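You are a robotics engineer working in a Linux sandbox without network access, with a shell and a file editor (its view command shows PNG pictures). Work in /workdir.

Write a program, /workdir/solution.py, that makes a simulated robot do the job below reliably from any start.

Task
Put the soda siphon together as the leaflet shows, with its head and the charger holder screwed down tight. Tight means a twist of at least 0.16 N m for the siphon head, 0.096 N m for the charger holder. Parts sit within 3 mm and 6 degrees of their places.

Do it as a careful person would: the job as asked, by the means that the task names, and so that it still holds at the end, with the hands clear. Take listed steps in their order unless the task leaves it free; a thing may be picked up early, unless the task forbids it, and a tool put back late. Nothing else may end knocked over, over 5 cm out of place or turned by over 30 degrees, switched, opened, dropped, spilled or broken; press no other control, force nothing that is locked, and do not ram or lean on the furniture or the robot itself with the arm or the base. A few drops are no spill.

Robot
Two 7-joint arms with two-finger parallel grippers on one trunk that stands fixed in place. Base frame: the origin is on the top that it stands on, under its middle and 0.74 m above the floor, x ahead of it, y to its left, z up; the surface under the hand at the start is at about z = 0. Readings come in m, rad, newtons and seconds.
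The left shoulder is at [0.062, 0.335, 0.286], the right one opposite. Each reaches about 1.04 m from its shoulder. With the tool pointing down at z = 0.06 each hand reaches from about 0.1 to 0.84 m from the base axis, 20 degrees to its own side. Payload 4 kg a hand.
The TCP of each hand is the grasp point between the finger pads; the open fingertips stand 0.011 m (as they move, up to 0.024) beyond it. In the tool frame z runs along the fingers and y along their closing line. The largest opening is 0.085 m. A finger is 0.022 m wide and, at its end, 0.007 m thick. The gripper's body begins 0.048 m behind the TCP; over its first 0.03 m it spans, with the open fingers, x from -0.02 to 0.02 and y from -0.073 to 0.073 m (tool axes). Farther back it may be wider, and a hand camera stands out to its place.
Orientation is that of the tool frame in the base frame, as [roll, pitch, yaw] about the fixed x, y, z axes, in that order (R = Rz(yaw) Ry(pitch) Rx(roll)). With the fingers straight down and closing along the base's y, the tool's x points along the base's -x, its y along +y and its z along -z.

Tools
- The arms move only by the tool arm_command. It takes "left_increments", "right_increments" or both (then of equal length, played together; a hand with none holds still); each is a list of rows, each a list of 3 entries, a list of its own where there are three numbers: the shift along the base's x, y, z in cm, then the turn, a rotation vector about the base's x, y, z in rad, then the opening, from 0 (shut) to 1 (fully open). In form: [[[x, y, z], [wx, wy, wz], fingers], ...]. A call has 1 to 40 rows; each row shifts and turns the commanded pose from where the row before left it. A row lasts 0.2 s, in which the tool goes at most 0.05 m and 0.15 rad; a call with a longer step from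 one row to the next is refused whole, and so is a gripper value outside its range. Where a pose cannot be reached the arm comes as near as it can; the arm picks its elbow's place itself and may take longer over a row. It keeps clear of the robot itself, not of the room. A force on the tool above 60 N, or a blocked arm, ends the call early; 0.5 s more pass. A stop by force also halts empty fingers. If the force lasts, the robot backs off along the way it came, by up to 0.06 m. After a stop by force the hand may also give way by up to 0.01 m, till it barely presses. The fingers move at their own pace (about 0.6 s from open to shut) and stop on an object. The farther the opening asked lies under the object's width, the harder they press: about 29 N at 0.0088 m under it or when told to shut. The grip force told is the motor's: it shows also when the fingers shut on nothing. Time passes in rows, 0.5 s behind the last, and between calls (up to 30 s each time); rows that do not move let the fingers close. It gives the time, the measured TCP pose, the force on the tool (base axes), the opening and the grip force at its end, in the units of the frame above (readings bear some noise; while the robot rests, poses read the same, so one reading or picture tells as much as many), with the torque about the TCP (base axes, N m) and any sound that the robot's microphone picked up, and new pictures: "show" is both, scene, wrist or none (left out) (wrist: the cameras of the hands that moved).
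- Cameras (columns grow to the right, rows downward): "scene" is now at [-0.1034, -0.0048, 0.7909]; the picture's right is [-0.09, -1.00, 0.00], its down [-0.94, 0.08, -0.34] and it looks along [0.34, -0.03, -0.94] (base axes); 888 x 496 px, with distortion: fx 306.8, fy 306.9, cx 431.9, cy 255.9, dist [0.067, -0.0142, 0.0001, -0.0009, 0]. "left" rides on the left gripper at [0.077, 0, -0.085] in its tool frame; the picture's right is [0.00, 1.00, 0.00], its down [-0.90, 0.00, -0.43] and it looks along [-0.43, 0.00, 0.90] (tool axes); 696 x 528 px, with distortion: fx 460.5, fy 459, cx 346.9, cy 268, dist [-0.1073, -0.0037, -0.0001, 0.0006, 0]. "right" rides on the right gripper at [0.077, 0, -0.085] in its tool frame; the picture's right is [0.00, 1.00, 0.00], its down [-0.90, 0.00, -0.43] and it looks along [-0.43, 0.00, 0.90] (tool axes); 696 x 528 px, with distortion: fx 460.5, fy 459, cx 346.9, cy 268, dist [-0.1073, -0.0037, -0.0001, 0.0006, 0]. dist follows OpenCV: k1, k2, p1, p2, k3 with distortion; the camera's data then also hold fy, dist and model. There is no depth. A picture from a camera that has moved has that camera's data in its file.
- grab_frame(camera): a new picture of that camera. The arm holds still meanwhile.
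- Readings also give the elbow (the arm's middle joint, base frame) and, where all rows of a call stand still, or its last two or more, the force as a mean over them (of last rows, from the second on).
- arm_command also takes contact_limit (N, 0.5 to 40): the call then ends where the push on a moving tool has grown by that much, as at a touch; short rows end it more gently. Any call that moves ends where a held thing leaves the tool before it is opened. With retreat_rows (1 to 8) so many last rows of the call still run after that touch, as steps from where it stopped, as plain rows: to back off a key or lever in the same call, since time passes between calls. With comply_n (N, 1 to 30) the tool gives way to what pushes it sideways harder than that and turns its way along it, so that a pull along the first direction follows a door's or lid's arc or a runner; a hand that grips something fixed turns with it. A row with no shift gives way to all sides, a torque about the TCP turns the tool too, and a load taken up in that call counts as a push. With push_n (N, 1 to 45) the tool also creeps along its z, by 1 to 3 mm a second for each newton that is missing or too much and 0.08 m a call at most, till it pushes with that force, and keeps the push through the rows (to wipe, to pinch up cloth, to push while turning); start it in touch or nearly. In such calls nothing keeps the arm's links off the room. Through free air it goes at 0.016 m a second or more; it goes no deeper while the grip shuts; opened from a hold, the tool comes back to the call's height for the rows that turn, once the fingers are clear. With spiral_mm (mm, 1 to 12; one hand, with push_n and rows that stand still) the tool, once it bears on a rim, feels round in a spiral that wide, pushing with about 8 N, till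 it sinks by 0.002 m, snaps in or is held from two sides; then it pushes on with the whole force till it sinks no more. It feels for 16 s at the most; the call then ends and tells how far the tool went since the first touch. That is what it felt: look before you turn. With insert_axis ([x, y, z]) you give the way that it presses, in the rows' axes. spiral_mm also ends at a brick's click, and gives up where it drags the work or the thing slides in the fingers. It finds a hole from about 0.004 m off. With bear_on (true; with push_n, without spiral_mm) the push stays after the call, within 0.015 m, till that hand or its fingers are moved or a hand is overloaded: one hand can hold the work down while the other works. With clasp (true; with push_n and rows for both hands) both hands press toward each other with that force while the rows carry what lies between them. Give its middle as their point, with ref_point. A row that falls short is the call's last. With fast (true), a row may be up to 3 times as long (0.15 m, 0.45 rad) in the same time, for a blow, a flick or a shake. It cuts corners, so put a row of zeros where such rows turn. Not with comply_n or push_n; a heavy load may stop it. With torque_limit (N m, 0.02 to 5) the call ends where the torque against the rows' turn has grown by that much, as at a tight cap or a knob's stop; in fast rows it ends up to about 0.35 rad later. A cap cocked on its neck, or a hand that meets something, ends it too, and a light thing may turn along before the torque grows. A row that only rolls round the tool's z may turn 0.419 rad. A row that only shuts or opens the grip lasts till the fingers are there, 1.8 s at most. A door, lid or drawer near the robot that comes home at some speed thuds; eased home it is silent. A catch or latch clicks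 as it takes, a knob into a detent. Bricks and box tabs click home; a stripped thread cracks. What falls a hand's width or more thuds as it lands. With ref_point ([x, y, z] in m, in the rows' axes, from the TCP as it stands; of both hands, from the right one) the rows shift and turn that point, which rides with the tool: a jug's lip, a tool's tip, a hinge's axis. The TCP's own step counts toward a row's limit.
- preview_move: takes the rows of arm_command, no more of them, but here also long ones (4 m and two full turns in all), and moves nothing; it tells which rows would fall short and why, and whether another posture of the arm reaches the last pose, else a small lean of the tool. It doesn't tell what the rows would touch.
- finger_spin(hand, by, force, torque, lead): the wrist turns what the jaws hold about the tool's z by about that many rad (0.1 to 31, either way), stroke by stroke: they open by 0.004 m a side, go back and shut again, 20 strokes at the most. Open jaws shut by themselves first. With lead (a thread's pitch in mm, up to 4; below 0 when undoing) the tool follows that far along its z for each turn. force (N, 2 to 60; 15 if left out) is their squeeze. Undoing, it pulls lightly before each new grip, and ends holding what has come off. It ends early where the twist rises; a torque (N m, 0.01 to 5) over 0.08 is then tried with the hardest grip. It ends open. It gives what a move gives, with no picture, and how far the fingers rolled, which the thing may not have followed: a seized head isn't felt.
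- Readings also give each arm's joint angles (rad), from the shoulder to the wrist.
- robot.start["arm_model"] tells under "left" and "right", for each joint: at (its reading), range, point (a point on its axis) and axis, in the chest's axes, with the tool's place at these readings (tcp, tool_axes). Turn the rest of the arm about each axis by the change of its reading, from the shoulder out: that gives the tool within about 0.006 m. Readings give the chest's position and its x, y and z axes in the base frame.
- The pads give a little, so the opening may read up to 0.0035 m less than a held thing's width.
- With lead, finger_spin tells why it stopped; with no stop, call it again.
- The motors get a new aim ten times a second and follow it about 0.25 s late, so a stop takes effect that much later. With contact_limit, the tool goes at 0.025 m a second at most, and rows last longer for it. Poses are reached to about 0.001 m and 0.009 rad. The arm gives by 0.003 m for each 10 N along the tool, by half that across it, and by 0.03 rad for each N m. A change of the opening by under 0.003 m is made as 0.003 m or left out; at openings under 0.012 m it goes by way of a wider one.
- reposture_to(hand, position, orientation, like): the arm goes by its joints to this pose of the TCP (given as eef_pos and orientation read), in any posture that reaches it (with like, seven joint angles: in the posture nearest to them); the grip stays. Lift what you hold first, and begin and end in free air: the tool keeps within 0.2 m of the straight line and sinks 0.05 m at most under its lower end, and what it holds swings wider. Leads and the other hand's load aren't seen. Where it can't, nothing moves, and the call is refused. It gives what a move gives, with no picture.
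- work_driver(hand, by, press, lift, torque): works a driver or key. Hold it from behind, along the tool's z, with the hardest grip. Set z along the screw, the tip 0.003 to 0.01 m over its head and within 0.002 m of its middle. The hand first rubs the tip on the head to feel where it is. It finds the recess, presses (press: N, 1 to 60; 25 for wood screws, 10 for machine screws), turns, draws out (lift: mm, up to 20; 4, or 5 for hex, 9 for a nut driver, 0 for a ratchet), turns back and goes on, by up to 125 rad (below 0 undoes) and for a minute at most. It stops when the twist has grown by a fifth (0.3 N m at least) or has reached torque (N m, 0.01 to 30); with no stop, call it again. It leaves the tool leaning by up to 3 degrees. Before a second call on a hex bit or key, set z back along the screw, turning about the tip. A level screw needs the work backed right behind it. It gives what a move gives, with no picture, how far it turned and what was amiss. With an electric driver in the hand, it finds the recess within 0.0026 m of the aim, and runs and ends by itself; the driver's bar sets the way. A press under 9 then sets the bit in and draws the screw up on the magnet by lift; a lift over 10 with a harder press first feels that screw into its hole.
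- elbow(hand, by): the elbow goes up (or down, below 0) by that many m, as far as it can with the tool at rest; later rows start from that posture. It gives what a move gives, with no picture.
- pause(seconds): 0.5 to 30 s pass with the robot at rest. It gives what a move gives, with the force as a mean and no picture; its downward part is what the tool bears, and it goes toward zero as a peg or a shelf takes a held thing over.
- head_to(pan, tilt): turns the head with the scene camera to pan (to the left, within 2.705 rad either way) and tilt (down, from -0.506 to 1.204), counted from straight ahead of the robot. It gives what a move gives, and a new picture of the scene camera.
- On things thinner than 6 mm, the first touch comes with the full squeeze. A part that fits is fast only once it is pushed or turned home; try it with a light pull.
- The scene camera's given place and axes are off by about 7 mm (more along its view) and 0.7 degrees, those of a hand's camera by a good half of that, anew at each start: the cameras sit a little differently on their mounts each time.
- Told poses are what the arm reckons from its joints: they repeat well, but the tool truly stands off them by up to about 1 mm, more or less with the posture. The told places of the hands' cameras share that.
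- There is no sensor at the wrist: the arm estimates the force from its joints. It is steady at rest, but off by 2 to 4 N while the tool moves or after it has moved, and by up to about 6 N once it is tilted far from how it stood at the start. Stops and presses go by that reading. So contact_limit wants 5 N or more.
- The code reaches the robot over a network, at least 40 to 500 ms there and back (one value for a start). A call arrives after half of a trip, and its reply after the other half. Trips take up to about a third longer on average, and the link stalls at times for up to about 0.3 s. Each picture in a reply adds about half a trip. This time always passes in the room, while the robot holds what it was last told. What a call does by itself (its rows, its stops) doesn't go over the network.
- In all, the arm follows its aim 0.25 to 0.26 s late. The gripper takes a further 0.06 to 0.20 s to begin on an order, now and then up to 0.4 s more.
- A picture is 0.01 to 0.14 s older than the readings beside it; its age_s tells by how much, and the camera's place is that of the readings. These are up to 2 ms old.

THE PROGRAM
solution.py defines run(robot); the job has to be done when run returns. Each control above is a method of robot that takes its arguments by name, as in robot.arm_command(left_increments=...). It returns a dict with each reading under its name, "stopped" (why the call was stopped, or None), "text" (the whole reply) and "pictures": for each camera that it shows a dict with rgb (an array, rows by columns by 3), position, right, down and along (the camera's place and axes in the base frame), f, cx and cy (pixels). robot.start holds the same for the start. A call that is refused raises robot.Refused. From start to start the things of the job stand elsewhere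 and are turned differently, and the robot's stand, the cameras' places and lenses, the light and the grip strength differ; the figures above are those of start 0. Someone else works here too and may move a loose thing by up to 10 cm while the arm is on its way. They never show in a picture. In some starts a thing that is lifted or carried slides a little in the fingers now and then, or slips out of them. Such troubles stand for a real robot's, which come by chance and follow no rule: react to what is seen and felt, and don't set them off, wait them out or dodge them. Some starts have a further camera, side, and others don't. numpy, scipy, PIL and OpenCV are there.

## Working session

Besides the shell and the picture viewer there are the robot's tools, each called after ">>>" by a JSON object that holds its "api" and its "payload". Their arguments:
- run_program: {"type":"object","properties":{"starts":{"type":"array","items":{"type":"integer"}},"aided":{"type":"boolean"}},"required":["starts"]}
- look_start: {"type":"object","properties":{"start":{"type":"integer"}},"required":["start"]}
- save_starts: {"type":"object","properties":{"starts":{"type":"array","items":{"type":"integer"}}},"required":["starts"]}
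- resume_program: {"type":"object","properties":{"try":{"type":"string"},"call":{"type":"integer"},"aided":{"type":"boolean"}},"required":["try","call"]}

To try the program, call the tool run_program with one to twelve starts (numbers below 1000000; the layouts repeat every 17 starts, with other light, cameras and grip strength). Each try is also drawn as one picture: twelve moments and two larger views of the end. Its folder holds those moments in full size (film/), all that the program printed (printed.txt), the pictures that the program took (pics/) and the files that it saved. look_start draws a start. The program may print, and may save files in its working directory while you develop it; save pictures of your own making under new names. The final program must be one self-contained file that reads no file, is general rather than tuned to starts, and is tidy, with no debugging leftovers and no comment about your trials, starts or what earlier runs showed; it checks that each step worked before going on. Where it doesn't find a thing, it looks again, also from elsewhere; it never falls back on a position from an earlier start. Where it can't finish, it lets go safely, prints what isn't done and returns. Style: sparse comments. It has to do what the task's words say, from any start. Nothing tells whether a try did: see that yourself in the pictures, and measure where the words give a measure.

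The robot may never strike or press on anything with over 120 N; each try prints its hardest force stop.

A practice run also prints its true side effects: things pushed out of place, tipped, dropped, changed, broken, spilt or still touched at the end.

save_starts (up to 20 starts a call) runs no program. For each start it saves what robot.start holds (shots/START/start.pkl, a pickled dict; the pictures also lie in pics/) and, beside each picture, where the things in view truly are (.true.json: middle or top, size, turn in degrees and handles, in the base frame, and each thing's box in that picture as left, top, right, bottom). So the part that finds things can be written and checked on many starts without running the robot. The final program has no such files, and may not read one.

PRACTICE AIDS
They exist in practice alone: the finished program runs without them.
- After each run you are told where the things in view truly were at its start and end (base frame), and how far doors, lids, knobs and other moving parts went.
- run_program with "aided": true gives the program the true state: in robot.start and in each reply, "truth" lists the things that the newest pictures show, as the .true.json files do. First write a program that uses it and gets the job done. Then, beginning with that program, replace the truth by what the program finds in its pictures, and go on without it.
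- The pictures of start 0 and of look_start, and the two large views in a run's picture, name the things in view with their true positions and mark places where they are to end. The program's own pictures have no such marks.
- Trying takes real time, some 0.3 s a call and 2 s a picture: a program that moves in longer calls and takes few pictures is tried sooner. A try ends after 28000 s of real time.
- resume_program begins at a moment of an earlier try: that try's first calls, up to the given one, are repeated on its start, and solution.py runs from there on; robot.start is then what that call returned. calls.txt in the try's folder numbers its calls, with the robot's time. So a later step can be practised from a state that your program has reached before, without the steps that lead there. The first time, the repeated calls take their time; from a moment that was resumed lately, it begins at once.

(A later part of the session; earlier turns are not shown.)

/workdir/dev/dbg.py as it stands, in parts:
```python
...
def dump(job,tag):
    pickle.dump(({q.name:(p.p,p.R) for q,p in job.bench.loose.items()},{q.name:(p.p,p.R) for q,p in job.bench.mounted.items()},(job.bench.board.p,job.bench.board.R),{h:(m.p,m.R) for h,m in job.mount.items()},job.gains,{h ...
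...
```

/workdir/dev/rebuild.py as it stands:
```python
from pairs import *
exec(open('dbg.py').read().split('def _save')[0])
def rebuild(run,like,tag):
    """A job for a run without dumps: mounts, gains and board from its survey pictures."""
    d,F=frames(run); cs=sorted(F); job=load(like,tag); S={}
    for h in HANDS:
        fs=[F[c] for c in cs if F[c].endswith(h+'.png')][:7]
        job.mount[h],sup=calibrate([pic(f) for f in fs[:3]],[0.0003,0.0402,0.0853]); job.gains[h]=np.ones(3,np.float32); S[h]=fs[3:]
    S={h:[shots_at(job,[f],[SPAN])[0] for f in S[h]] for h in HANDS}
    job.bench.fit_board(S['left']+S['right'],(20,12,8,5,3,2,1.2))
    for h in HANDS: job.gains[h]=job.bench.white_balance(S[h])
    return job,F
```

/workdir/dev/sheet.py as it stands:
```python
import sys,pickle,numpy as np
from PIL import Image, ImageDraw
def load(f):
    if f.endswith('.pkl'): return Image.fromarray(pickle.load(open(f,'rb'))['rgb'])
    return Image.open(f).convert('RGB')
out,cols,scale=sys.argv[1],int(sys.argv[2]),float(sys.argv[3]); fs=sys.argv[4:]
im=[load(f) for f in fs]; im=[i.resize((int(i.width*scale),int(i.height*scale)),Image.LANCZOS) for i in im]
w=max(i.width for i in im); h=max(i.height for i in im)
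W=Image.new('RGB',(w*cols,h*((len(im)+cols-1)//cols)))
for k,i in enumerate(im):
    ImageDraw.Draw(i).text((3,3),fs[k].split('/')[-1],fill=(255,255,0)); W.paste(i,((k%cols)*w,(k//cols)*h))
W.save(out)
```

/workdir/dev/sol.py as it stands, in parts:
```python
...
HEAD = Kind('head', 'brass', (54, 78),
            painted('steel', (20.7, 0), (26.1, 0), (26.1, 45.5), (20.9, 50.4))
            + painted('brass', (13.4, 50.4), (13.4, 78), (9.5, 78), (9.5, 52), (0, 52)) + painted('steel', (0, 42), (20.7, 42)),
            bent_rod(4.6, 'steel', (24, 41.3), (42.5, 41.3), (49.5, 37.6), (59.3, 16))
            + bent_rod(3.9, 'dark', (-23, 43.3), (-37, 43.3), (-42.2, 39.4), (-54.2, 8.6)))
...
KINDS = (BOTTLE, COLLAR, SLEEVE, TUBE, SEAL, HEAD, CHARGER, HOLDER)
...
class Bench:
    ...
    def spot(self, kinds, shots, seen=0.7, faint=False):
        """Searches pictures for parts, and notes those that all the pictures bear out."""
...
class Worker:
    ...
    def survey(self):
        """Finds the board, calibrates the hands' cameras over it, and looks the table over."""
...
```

View /tmp/a.png

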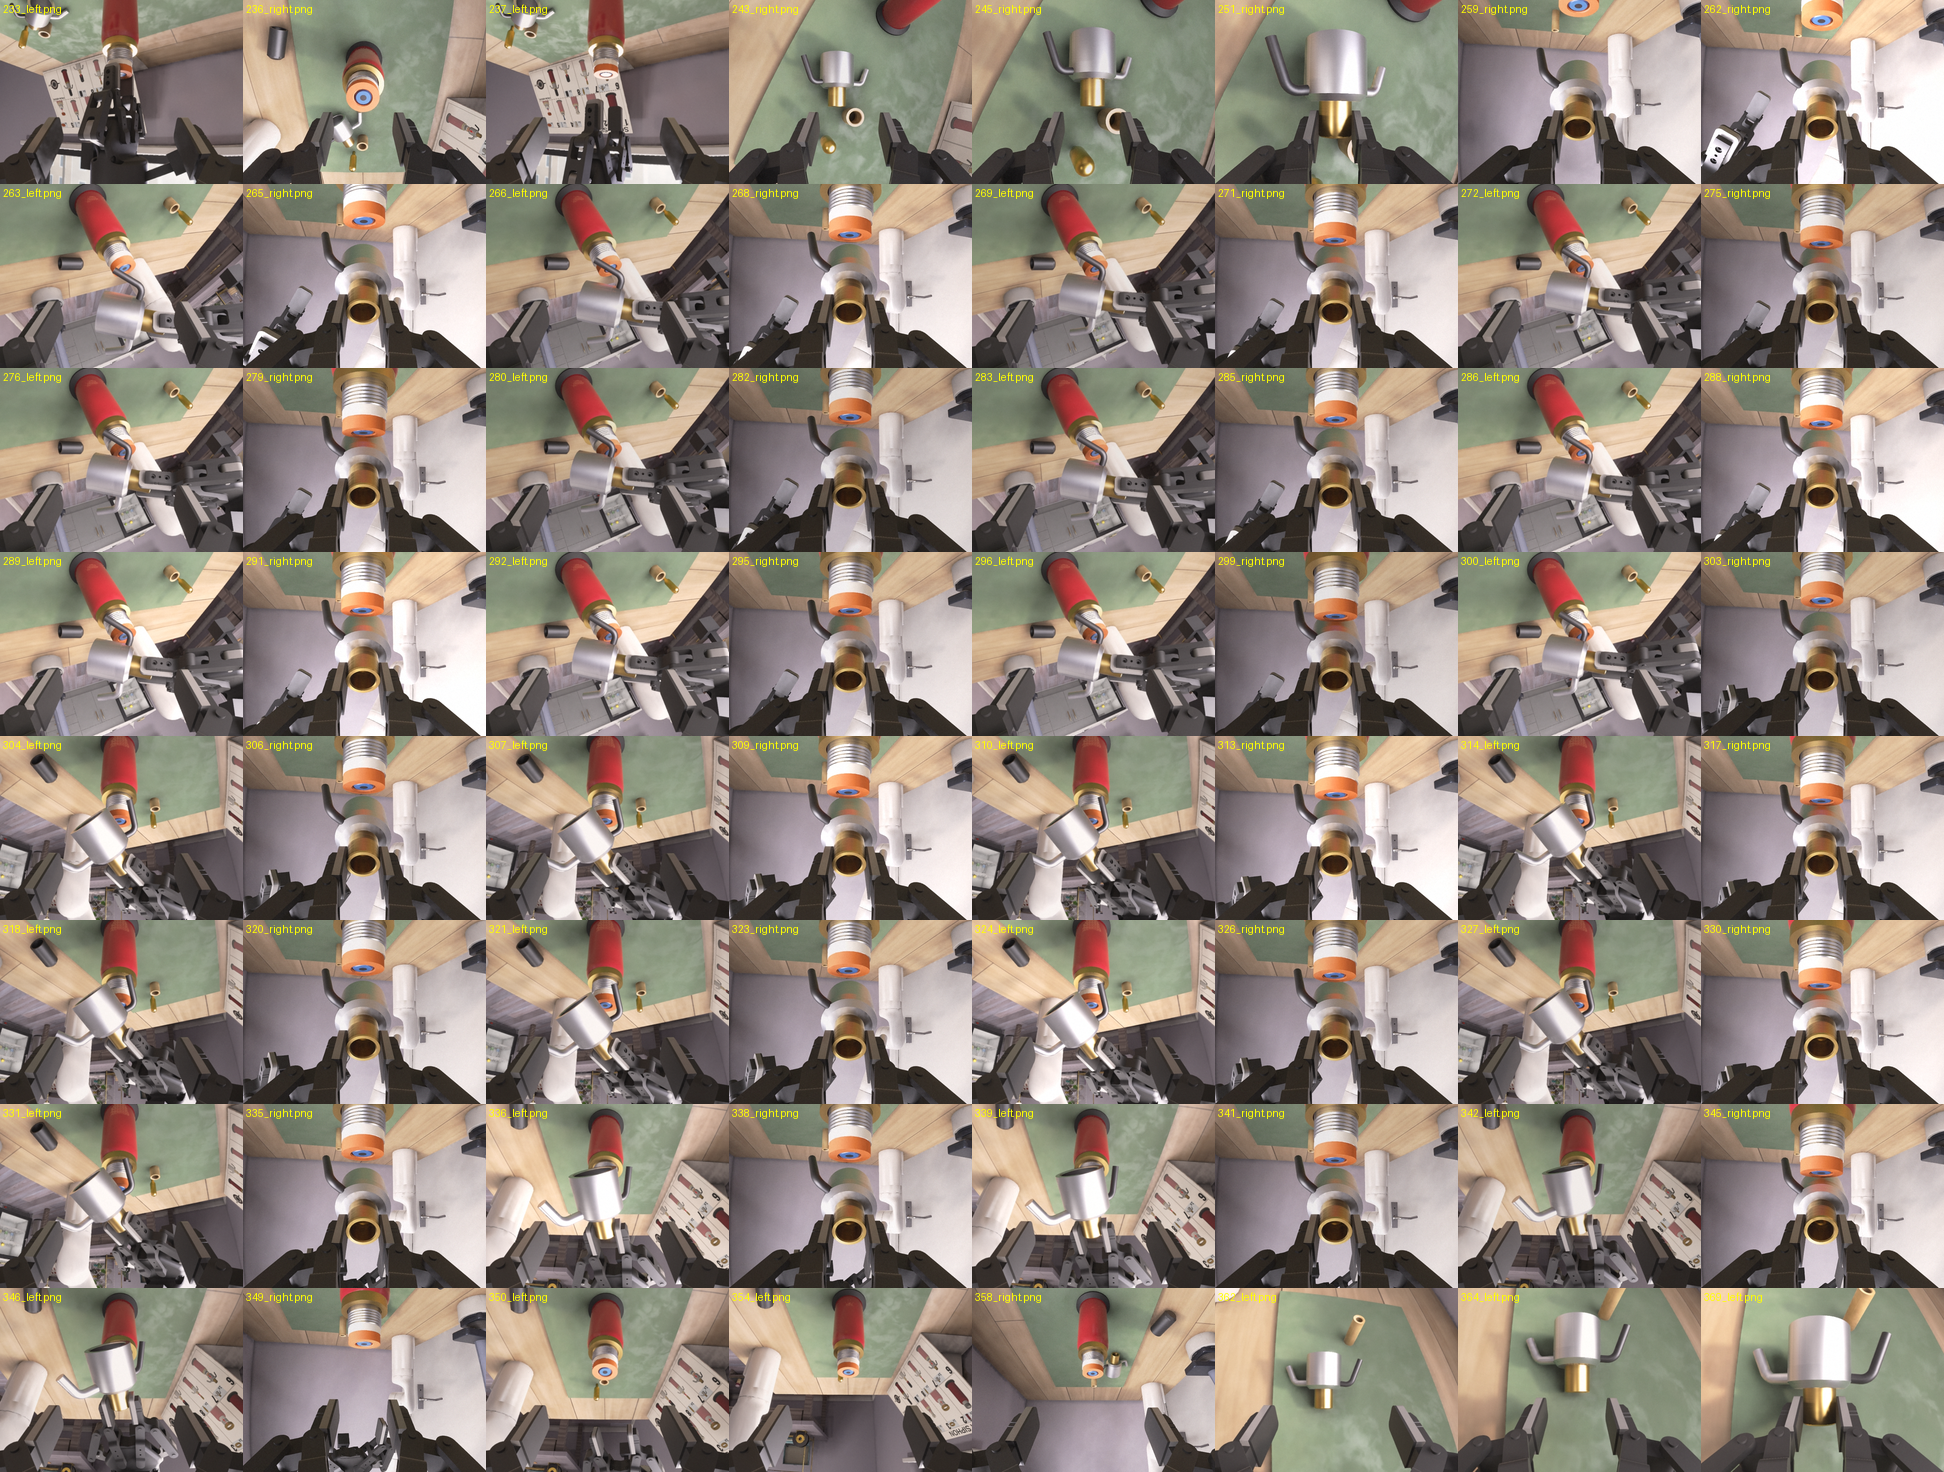

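```bash
cd /workdir && cat dev/dbg.py; sed -n '1280,1362p;1676,1706p' solution.py; sed -n '866,912p' solution.py; ls -d runs/0[34]*_start* | sed 's/_start.*//' | uniq -c | tr '\n' ' '; for r in 032 036 040; do f=$(ls -d runs/${r}_* | head -1); echo $f $(wc -l < $f/printed.txt); done
```

```text
import pickle,time,sys
np.set_printoptions(precision=3,suppress=True,linewidth=170)
_N=[0]; _fit=fit; _LOG=[]
def _overlay(shot,shapes,middle,half,size=360,others=Shape()):
    c=shot.project(middle); z=size/(2*half); M=np.array([[z,0,size/2-z*c[0]],[0,z,size/2-z*c[1]]])
    im=cv2.warpAffine((255*(np.clip(shot.rgb,0,255)/255)**0.8).astype(np.uint8),M,(size,size),flags=cv2.INTER_CUBIC)
    for sh,col in zip(shapes,[(255,0,255),(0,255,255),(255,255,0)]*5):
        uv=shot.outline(sh,middle,others,pixels=max(1.5,7/z))[1]
        for u in uv@M[:,:2].T+M[:,2]: cv2.circle(im,(int(round(u[0]*16)),int(round(u[1]*16))),12,col,-1,cv2.LINE_AA,4)
    return im
def _save(tag,shot,shapes,middle,r):
    _N[0]+=1; im=_overlay(shot,shapes,middle,r/shot.pixel_size(middle)); cv2.putText(im,f'{_N[0]} {tag}',(4,14),0,0.45,(255,255,0),1,cv2.LINE_AA)
    cv2.imwrite(f'ov_{_N[0]:03d}.jpg',im[...,::-1])
def _wrap(cls,name,after=None,before=None):
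    f=getattr(cls,name)
    def g(self,*a,**k):
        if before: before(self,*a,**k)
        r=f(self,*a,**k)
        if after: after(self,r,*a,**k)
        return r
    setattr(cls,name,g)
def _shot(self,r,camera): self._last=r; self.bench and setattr(self.bench,'_last',r)
_wrap(Worker,'shot',_shot)
def _track(self,r,kind,shot,*a):
    p=self.loose[kind]; _save(f'track {kind.name} {r and round(r*1000,1)}',shot,[self.shape(kind).at(p)],p.map(kind.body.middle),kind.body.bound*1.4)
_wrap(Bench,'track',_track)
def _hold0(self,hand,*shots): self._before=self.held[hand].pose; _BEST[0]=0
def _hold(self,r,hand,shot,*more):
    k,g,h=self.held[hand]; p=shot.tool@h; self._moved=np.linalg.norm(h.p-self._before.p)*1000
    if not getattr(self,'_meas',0):
        print('   held',k.name,f'sup {_BEST[0]:.2f} moved {self._moved:.1f} lean',np.degrees(np.arctan2(-h.axis[0],-h.axis[2])).round(1),'w',self.body.opening(hand),self.body.reading[hand+'_finger_force'])
        _save(f'held {k.name}',shot,[k.shape.at(p)],p.map(k.body.middle*0.3),max(0.04,k.body.bound*1.2))
    self._hsup=_BEST[0]
_wrap(Worker,'check_hold',_hold,_hold0)
def _reach(self,kind,plan,*a,**k): g=plan.grasp; print('  reach',kind.name,plan.hand,'lean',np.degrees(g.lean).round(),'spare',g.spare,'cost',round(plan.cost,1),'t',self.body.reading['clock'])
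_wrap(Worker,'reach',None,_reach)
_SUP=[0]; _BEST=[0]
def _locate(self,r,shots,*a): self._shots=shots; self._sup=_SUP[0]
def fit(*a,**k):
    r=_fit(*a,**k); _SUP[0]=r.support; _BEST[0]=max(_BEST[0],r.support); return r
_wrap(Bench,'locate',_locate)
def _pres(self,r,kind,*a): print(f'    presence {kind.name} {r:.2f}')
_wrap(Bench,'presence',_pres)
def _m0(self,*a): self._meas=1
def _m1(self,r,kind,hands):
    self._meas=0; B=self.bench; part,mouth=r; b=B.loose[BOTTLE]
    d=b.R.T@(part.p-mouth)*1000
    print(f'    meas {kind.name} n{len(hands)} off {d[0]:.2f} {d[1]:.2f} z {b.unmap(part.p)[2]*1000:.1f} tilt {np.degrees(angle_between(part.axis,b.axis)):.2f} sup {B._sup:.2f} {self._hsup:.2f} moved {self._moved:.1f} bz {b.p[2]*1000:.1f} mouth {(b.unmap(mouth)*1000).round(1)} F',self.body.force(hands[0]),'t',self.body.reading['clock'])
    for s in B._shots: _save(f'meas {kind.name}',s,[kind.shape.at(part),B.shape(BOTTLE).at(b)],mouth+0.005*UP,0.05)
_wrap(Job,'measure',_m1,_m0)
def _insp(self,r,kind,shots,*a,**k):
    if k.get('cover'): return
    p=self.loose[BOTTLE].inv()@r.pose; print(f'    inspect {kind.name}',((p.map(kind.height*UP)-kind.height*UP)*1000).round(1),f'tilt {np.degrees(angle_between(p.axis,UP)):.1f} spin {np.degrees(np.arctan2(p.R[1,0],p.R[0,0])):.0f} sup {r.support:.2f}')
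    for s in shots: _save(f'insp {kind.name}',s,[kind.shape.at(r.pose),self.things(kind)],r.pose.map(kind.height*UP*0.8),0.06)
_wrap(Bench,'inspect',_insp)
def _watch(self,r,hand,point,*a):
    if len(r)>1:
        e=(self.body.pose(r[1])@MOUNT).p-point; o=(self.body.pose(hand)@MOUNT).p-point
        print('   watch',r[1],'slant',np.degrees(angle_between(e,UP)).round(),'across',np.degrees(angle_between(e*[1,1,0],o*[1,1,0])).round(),'t',self.body.reading['clock'])
    else: print('   watch NONE')
_wrap(Job,'watch',_watch)
def _line(self,r,hand,goal,*a,**k):
    if VERB[0]:
        p=self.pose(hand); print('      line',hand[0],'err',((p.p-goal.p)*1000).round(2),(rotvec(p.R@goal.R.T)*1000).round(1),r,'F',self.force(hand),'M',self.reading[hand+'_moment'],'w',self.opening(hand),self.reading[hand+'_finger_force'],'t',self.reading['clock'])
VERB=[0]
def _spin(self,r,kind,hand,turns,**k): print('   spin',turns,r,self.body.reading.get('fingers rolled'),self.body.reading.get('strokes'),'tcp',self.body.pose(hand).p,self.body.reading.get('sound'),'t',self.body.reading['clock'])
_wrap(Job,'spin',_spin)
_wrap(Body,'line',_line)
_CALLS=[0]
def _count(self,*a,**k): _CALLS[0]+=1
_wrap(Body,'call',_count); _wrap(Worker,'picture',_count)
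def dump(job,tag):
    pickle.dump(({q.name:(p.p,p.R) for q,p in job.bench.loose.items()},{q.name:(p.p,p.R) for q,p in job.bench.mounted.items()},(job.bench.board.p,job.bench.board.R),{h:(m.p,m.R) for h,m in job.mount.items()},job.gains,{h:(job.body.aim[h].p,job.body.aim[h].R) for h in HANDS},job.body.asked,job.body.robot.start['arm_model'] and {k:v for k,v in job.body.robot.start.items() if k not in('pictures','truth')}),open(f'state_{tag}.pkl','wb')); print('DUMP',tag,job.body.reading['clock'],'calls',_CALLS[0])
def restore(robot,run,tag):
    import glob
    K={k.name:k for k in KINDS}; l,m,b,mo,g,aim,asked,st=pickle.load(open(glob.glob(f'/workdir/runs/{run}*/state_{tag}.pkl')[0],'rb'))
    now={k:v for k,v in robot.start.items() if k!='arm_model'}; robot.start=st; job=Job(robot); job.body.reading.update(now); job.bench=Bench(Pose(*b),job.body.frame)
    job.bench.loose={K[k]:Pose(*v) for k,v in l.items()}; job.bench.mounted={K[k]:Pose(*v) for k,v in m.items()}
    job.mount={h:Pose(*v) for h,v in mo.items()}; job.gains=g; job.body.aim={h:Pose(*v) for h,v in aim.items()}; job.body.asked=asked
    job.seated=set(job.bench.mounted); job.done=set(job.seated); job.bench.lead={k:0.05 for k in KINDS}
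    return job
class Grasp:
    """The tool's pose on a part: leaning from its axis toward one side, with the fingertips `beyond` past that axis."""

    def __init__(self, kind, side, lean, beyond, spare, band=None):
        self.kind, self.side, self.lean, self.spare, self.proper = kind, side, lean, spare, band is None
        low, high = self.band = kind.band if band is None else band
        self.width = kind.width_at((low + high) / 2)
        out = heading(side) * np.sign(lean or 1)
        along, across = -np.cos(lean) * UP - np.sin(lean) * heading(side), np.cos(lean) * heading(side) - np.sin(lean) * UP
        inset = 0.0015 + PAD_HALF * abs(np.sin(lean))
        tip = (low + inset if abs(lean) < 1.6 else high - inset) * UP - beyond * out
        self.tool = Pose(tip - fingertip(self.width) * along, frame_about(along, across))
        line = self.tool.unmap(np.linspace(low, high, 25)[:, None] * UP)
        self.contact = (high - low) * np.mean((np.abs(line[:, 0]) < PAD_HALF - 0.001) & (line[:, 2] < fingertip(self.width) - 0.001))

    @property
    def opening(self):
        return min(SPAN, self.width + self.spare)

    @property
    def placeable(self):
        """Whether the grasp will do for fitting the part. A tube taken by its shaft goes by way of the other hand."""
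        if self.kind is TUBE:
            return abs(self.lean) < 0.65 if self.proper else 0.06 < self.band[1] < 0.13 and abs(np.cos(self.lean)) < 0.3
        return -0.5 < self.lean < 1.1

    def way(self, pose):
        """The tool's poses on the way in: overhead, near, and on the part."""
        on = pose @ self.tool
        near = on.along(-0.05)
        return [near.shifted(0.07 * UP), near, on]


class Pinch(Grasp):
    """A grasp from end to end, with the middle of the pads `aside` of the axis."""

    def __init__(self, kind, side, beyond, aside, spare, flip):
        super().__init__(kind, side, flip * np.pi / 2, beyond, spare, (0, kind.height))
        self.width, self.contact = kind.height, 0.005 + beyond - abs(aside) / 2
        across = heading(side + np.pi / 2)
        tool = Pose(kind.body.middle + aside * across, frame_about(-heading(side), flip * across))
        self.tool = tool.along(beyond - fingertip(self.width))

    def way(self, pose):
        return [(pose @ self.tool).along(-back) for back in (0.11, 0.05, 0)]


def grasps(kind, pose, leans=(0, 12, 25, 35, 45, 60, 75, 90, 110, 135, 155, 180), band=None):
    """Grasps that come from above, with the fingers closing about level."""
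    upward = np.arctan2(*pose.R[2, 1::-1]) if abs(pose.axis[2]) < 0.99 else 0.0
    for side in upward + np.radians(np.arange(0, 360, 15)):
        for lean in np.radians(sorted({*leans, *(-a for a in leans if a < 180)})):
            along = pose.R @ (np.cos(lean) * UP + np.sin(lean) * heading(side))
            if along[2] > 0.5 and abs(pose.R[2] @ heading(side + np.pi / 2)) < 0.55:
                for beyond in {0.0, *(round(b * abs(np.sin(lean)), 4) for b in (0.005, 0.011))}:
                    yield from (Grasp(kind, side, lean, beyond, spare, band) for spare in (0.02, 0.009))


def makeshift_grasps(kind, pose):
    """Grasps anywhere on a part, good only for getting it out of where it is."""
    for low in np.arange(0.006, kind.band[0] - 0.016, 0.02):
        yield from grasps(kind, pose, (45, 60, 75, 90, 105, 120, 135), (low, low + 0.018))
    if kind.height < SPAN - 0.005 and abs(pose.axis[2]) < 0.4:
        upward = np.arctan2(*pose.R[2, 1::-1])
        ways = product(upward + np.radians(np.arange(-60, 61, 15)), (0.002, 0.005, 0.011), (0, -0.006, 0.006), (0.02, 0.009), (-1, 1))
        yield from (Pinch(kind, *way) for way in ways)


def top_grasps(kind):
    return [Grasp(kind, side, 0, 0, 0.02) for side in np.arange(12) * np.pi / 6]


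def body_grasps(leans, heights):
    return [Grasp(BOTTLE, side, lean, 0.008, 0.025, (z - 0.0125, z + 0.0125))
            for side in np.radians(np.arange(0, 360, 15)) for lean in np.radians(leans) for z in heights]


def clearance(shape, tools, balls):
    points = np.array([tool.map(balls[:, :3]) for tool in tools])
    return shape.distance(points, 0.08) - balls[:, 3]


def ranked_grasps(bench, kind, options, pose, true=None):
    def plan_offer(self, giver):
        """Plans where to hold a part upright so that the other hand gets at it from above."""
        body, room, (kind, _, held) = self.body, self.bench.room(), self.held[giver]
        balls, plans = body.balls(giver), []
        for x, y, z, spin in product((0.28, 0.36, 0.44), (-0.15, 0, 0.15), (0.06, 0.13), np.arange(12) * np.pi / 6):
            tool = Pose([x, y, z], turn(spin * UP)) @ held.inv()
            way = [tool, tool.along(-0.05)]
            if clearance(room, way, balls).min() > 0.03:
                plans.append(Plan(5 * z + self.penalty(giver, tool), giver, way))
        while offer := body.choose(plans, room):
            ways = (grasp.way(offer.way[0] @ held) for grasp in top_grasps(kind))
            if any(body.follow(OTHER[giver], way, room, other=offer.posture, margin=0.022)[0] is not None for way in ways):
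                return offer
            plans = [plan for plan in plans if plan.way is not offer.way]
        raise Setback(f'no place to hand the {kind.name} over')

    def hand_over(self, giver):
        """Has the other hand take a part over. Returns that hand."""
        bench, body, kind, offer = self.bench, self.body, self.held[giver].kind, self.plan_offer(giver)
        self.failed.append((giver, offer.way[0]))
        self.swing_load(offer)
        self.check_hold(giver, self.holding_shot(giver))
        bench.loose[kind] = body.pose(giver) @ self.held[giver].pose
        try:
            plan = body.choose(self.grasp_plans(kind, top_grasps(kind), [OTHER[giver]]), bench.room(), alone=False)
            if plan is None:
                raise Setback(f'the other hand does not get at the {kind.name}')
            return self.take(kind, plan)
        finally:
            bench.loose.pop(kind, None)

    return best.pose.inv() @ MOUNT, best.support


def edge_match(shot, outlines, normals, blur=0.8):
    """How well each of many like outlines (in pixels) lies on edges of its own direction."""
    if blur not in shot.cache:
        dx, dy = (cv2.Sobel(shot.tones, cv2.CV_32F, *order) / 8 for order in ((1, 0), (0, 1)))
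        xx, xy, yy = (dx * dx).sum(axis=2), (dx * dy).sum(axis=2), (dy * dy).sum(axis=2)
        grain = np.dstack([xx - yy, 2 * xy]) / (xx + yy + (3 + 0.04 * shot.tones[..., 0]) ** 2)[..., None]
        shot.cache[blur] = cv2.GaussianBlur(grain, (0, 0), blur)
    grain = sample(shot.cache[blur], outlines)
    match = grain[..., 0] * (normals[:, 0] ** 2 - normals[:, 1] ** 2) + grain[..., 1] * 2 * normals[:, 0] * normals[:, 1]
    return np.maximum(match, 0).mean(axis=1)


def slide_search(shots, shape, pose, middle, slides, others, pixels=6, blur=1.8):
    """The shift, of those given, that lays a shape's outline best on edges: its score and the shifted pose."""
    score = np.zeros(len(slides))
    for shot in shots:
        points, uv, normals, share = shot.outline(shape.at(pose), pose.map(middle), others, pixels)
        if share >= 0.25 and len(uv) >= 8:
            drift = np.stack([shot.project(points + step) - shot.project(points - step) for step in 0.005 * np.eye(3)]) / 0.01
            score += share ** 0.3 * edge_match(shot, uv + np.tensordot(slides, drift, 1), normals, blur)
    return score.max(), pose.shifted(slides[score.argmax()] * score.any())


def register(shot, shape, middle, others):
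    """Shifts a picture a little, so that its edges lie on the shape's outline."""
    _, uv, normals, _ = shot.outline(shape, middle, others, 6)
    if len(uv) > 20:
        shifts = lattice(EAST, NORTH, min(0.006 / shot.pixel_size(middle), 40), 1.0)[:, :2]
        shot.centre = shot.centre + shifts[edge_match(shot, uv + shifts[:, None], normals, 1.2).argmax()]


def near(pose, point, shift, tilt):
    """A prior for the fit: a point of the shape and its axes stay about where they are."""
    return lambda p: np.r_[(p.map(point) - pose.map(point)) / shift, rotvec(p.R @ pose.R.T) / tilt]


def lattice(a, b, span, step):
    steps = np.linspace(-span, span, 2 * int(span / step) + 1)
    return (steps[:, None, None] * a + steps[:, None] * b).reshape(-1, 3)


# ---------------------------------------------------------------- finding things

# Hue from and to, saturation from and to, brightness from and to.
      8 runs/030       4 runs/031      12 runs/032       1 runs/033       1 runs/034      12 runs/035       1 runs/036       1 runs/037      12 runs/038       1 runs/039       1 runs/040       1 runs/041       1 runs/042      12 runs/043       1 runs/044      12 runs/045      12 runs/046      12 runs/047 runs/032_start132 165
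runs/036_start211 22
runs/040_start224 23
```

```bash
cd /workdir && python3 dev/sheet.py /tmp/a.png 3 0.9 $(for n in 251_right 259_right 263_left 345_right 346_left 358_right; do echo runs/047_start274/pics/$n.png; done); sed -n '212,232p' runs/047_start274/calls.txt | tr '\n' ';'
```

```text
212 302.4 s reposture_to;213 302.4 s grab_frame;214 304.4 s arm_command;215 304.4 s grab_frame;216 306.0 s arm_command;217 308.0 s arm_command;218 309.2 s arm_command;219 310.1 s arm_command;220 310.2 s grab_frame;221 313.4 s arm_command;222 314.1 s reposture_to;223 317.6 s reposture_to;224 322.6 s reposture_to;225 327.4 s reposture_to;226 327.5 s grab_frame;227 329.4 s arm_command;228 334.5 s reposture_to;229 334.6 s grab_frame;230 334.7 s grab_frame;231 337.5 s arm_command;232 337.6 s grab_frame;
```

View /tmp/a.png

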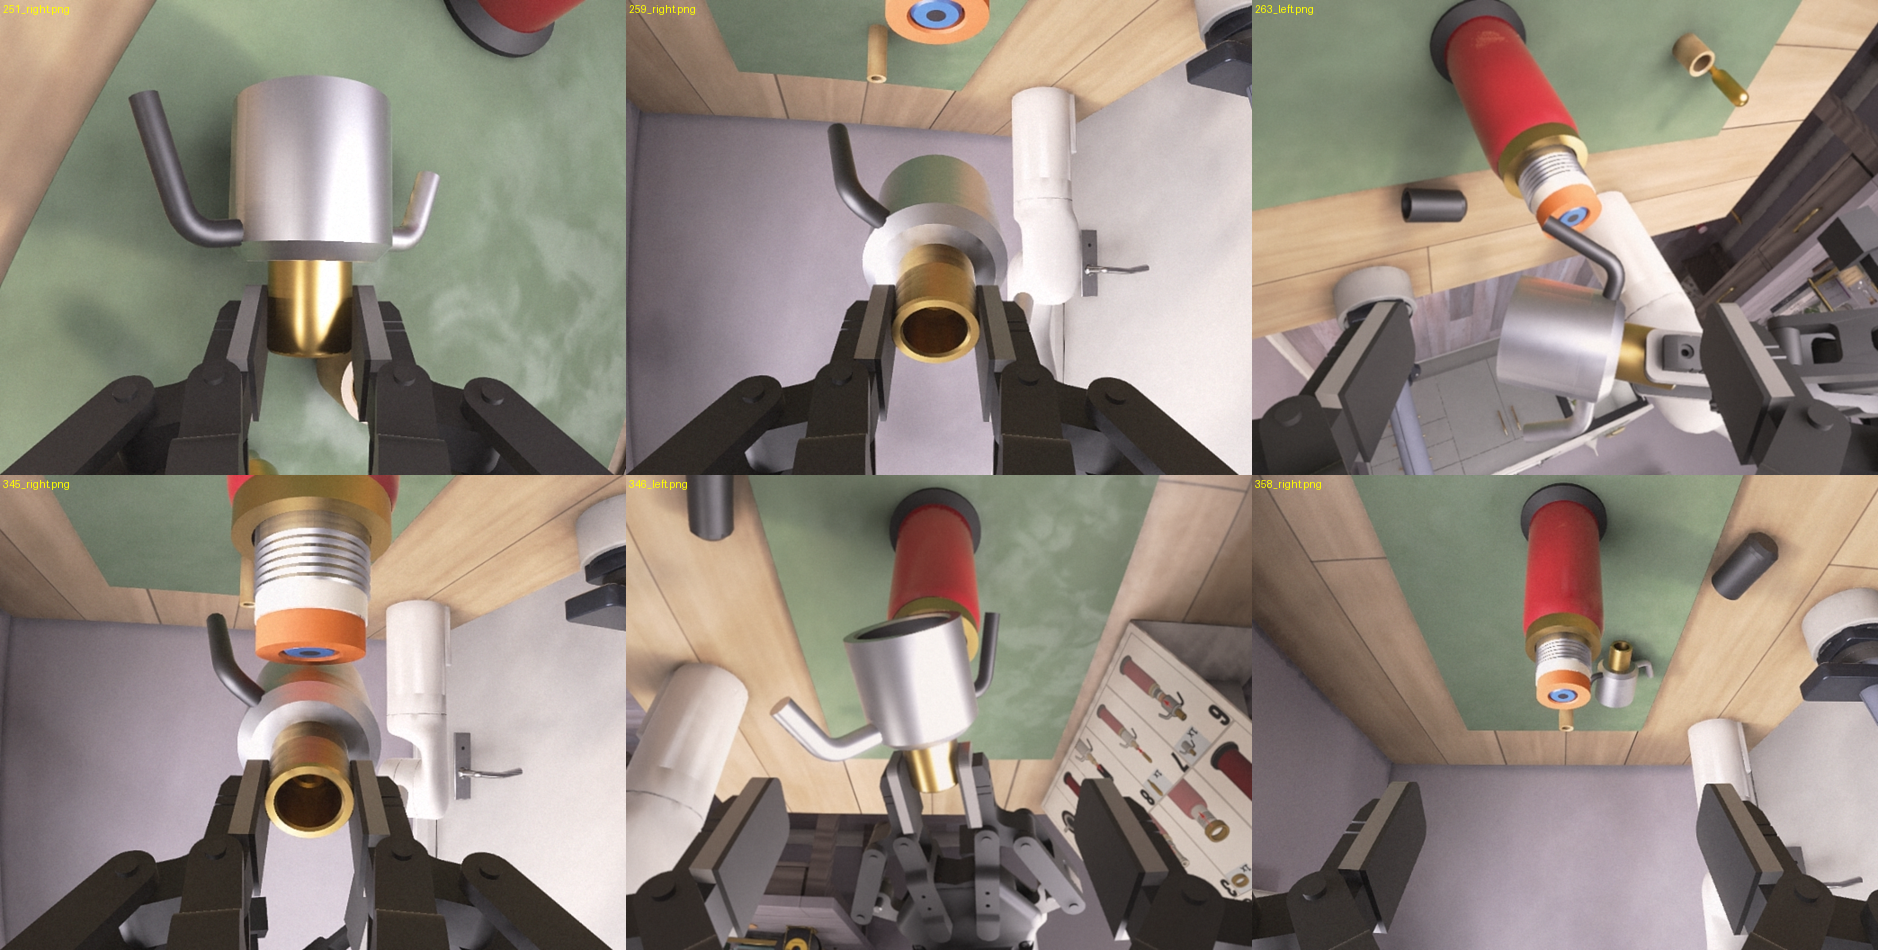

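```bash
cd /workdir && python3 - <<'EOF'
import glob,re,collections,numpy as np
H=collections.defaultdict(list)
for f in sorted(glob.glob('runs/0[23]*/printed.txt')):
    if int(f[5:8])<24: continue
    for l in open(f):
        if m:=re.match(r'\s+held (\w+) sup ([\d.]+) moved ([\d.]+)',l): H[m[1],'held'].append((float(m[2]),float(m[3]),f[5:17]))
        if m:=re.match(r'\s+meas (\w+) n(\d) .* sup [\d.]+ ([\d.]+) moved ([\d.]+)',l): H[m[1],'n'+m[2]].append((float(m[3]),float(m[4]),f[5:17]))
for k in sorted(H):
    s=np.array([h[0] for h in H[k]]); print(k,len(s),np.percentile(s,[0,1,5,25,50]).round(2),sorted(H[k])[:3])
EOF
cd dev && cat > t58.py <<'EOF'
from t51 import *
import sol
job,F,S,last=survey('047_start274'); B=job.bench; B.spot(KINDS,S); print(B.loose[HEAD].p)
pickle.dump(dict(board=(B.board.p,B.board.R),loose={k.name:(p.p,p.R) for k,p in B.loose.items()},mount={h:(m.p,m.R) for h,m in job.mount.items()},gains=job.gains,last=last,F=F),open('s274.pkl','wb'))
EOF
python3 t58.py
```

```text
('bottle', 'held') 45 [0.59 0.59 0.6  0.64 0.68] [(0.59, 0.1, '032_start138'), (0.59, 0.8, '028_start138'), (0.6, 0.1, '028_start135')]
('charger', 'held') 50 [0.61 0.61 0.62 0.66 0.7 ] [(0.61, 1.3, '031_start142'), (0.61, 1.7, '031_start142'), (0.62, 0.8, '027_start122')]
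('charger', 'n1') 37 [0.58 0.59 0.61 0.66 0.69] [(0.58, 1.4, '027_start127'), (0.61, 0.2, '027_start125'), (0.61, 0.3, '028_start140')]
('charger', 'n2') 206 [0.57 0.59 0.63 0.67 0.69] [(0.57, 1.1, '032_start148'), (0.59, 0.4, '027_start122'), (0.59, 1.4, '032_start148')]
('collar', 'held') 44 [0.55 0.58 0.63 0.7  0.72] [(0.55, 0.3, '027_start127'), (0.61, 0.7, '027_start124'), (0.63, 1.1, '027_start127')]
('collar', 'n1') 39 [0.55 0.55 0.6  0.7  0.73] [(0.55, 0.1, '027_start124'), (0.56, 0.1, '032_start132'), (0.6, 0.0, '032_start138')]
('collar', 'n2') 205 [0.46 0.52 0.57 0.66 0.71] [(0.46, 0.0, '027_start127'), (0.49, 2.0, '027_start127'), (0.52, 0.1, '028_start140')]
('head', 'held') 55 [0.46 0.47 0.5  0.56 0.58] [(0.46, 0.1, '031_start143'), (0.47, 11.8, '025_start104'), (0.5, 0.1, '032_start132')]
('head', 'n1') 40 [0.18 0.28 0.45 0.55 0.59] [(0.18, 0.0, '028_start133'), (0.44, 0.1, '031_start141'), (0.45, 20.5, '025_start104')]
('head', 'n2') 229 [0.19 0.2  0.46 0.54 0.58] [(0.19, 0.0, '028_start133'), (0.2, 0.0, '028_start133'), (0.2, 0.0, '028_start133')]
('holder', 'held') 84 [0.26 0.3  0.41 0.56 0.63] [(0.26, 0.0, '027_start119'), (0.31, 0.0, '032_start153'), (0.32, 0.0, '028_start136')]
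('holder', 'n1') 35 [0.49 0.52 0.57 0.68 0.72] [(0.49, 0.3, '032_start132'), (0.57, 0.4, '031_start141'), (0.57, 5.3, '028_start140')]
('holder', 'n2') 192 [0.45 0.49 0.52 0.56 0.6 ] [(0.45, 1.0, '032_start150'), (0.49, 0.2, '032_start132'), (0.49, 0.3, '032_start148')]
('seal', 'held') 38 [0.31 0.34 0.54 0.6  0.64] [(0.31, 0.0, '027_start118'), (0.39, 1.6, '027_start125'), (0.57, 2.5, '032_start138')]
('seal', 'n1') 37 [0.57 0.58 0.59 0.63 0.66] [(0.57, 0.3, '027_start124'), (0.59, 0.1, '031_start141'), (0.59, 0.9, '032_start138')]
('seal', 'n2') 216 [0.48 0.49 0.52 0.62 0.66] [(0.48, 0.2, '028_start138'), (0.48, 0.4, '028_start138'), (0.49, 0.2, '028_start138')]
('sleeve', 'held') 44 [0.46 0.47 0.5  0.57 0.62] [(0.46, 0.6, '031_start141'), (0.48, 0.6, '028_start139'), (0.5, 0.4, '027_start122')]
('sleeve', 'n1') 39 [0.34 0.37 0.43 0.58 0.64] [(0.34, 0.0, '028_start129'), (0.42, 0.2, '027_start117'), (0.43, 0.1, '032_start145')]
('sleeve', 'n2') 216 [0.36 0.39 0.47 0.56 0.61] [(0.36, 0.1, '028_start129'), (0.38, 0.2, '028_start129'), (0.39, 0.4, '028_start129')]
('tube', 'held') 53 [0.69 0.7  0.72 0.79 0.81] [(0.69, 1.5, '027_start121'), (0.71, 1.9, '031_start141'), (0.71, 5.0, '031_start142')]
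('tube', 'n1') 37 [0.69 0.7  0.71 0.75 0.79] [(0.69, 1.7, '027_start121'), (0.71, 1.1, '032_start153'), (0.71, 3.2, '031_start142')]
('tube', 'n2') 205 [0.54 0.65 0.71 0.77 0.8 ] [(0.54, 29.3, '027_start119'), (0.62, 3.5, '027_start121'), (0.65, 5.9, '028_start138')]
[ 0.275 -0.261  0.035]
```

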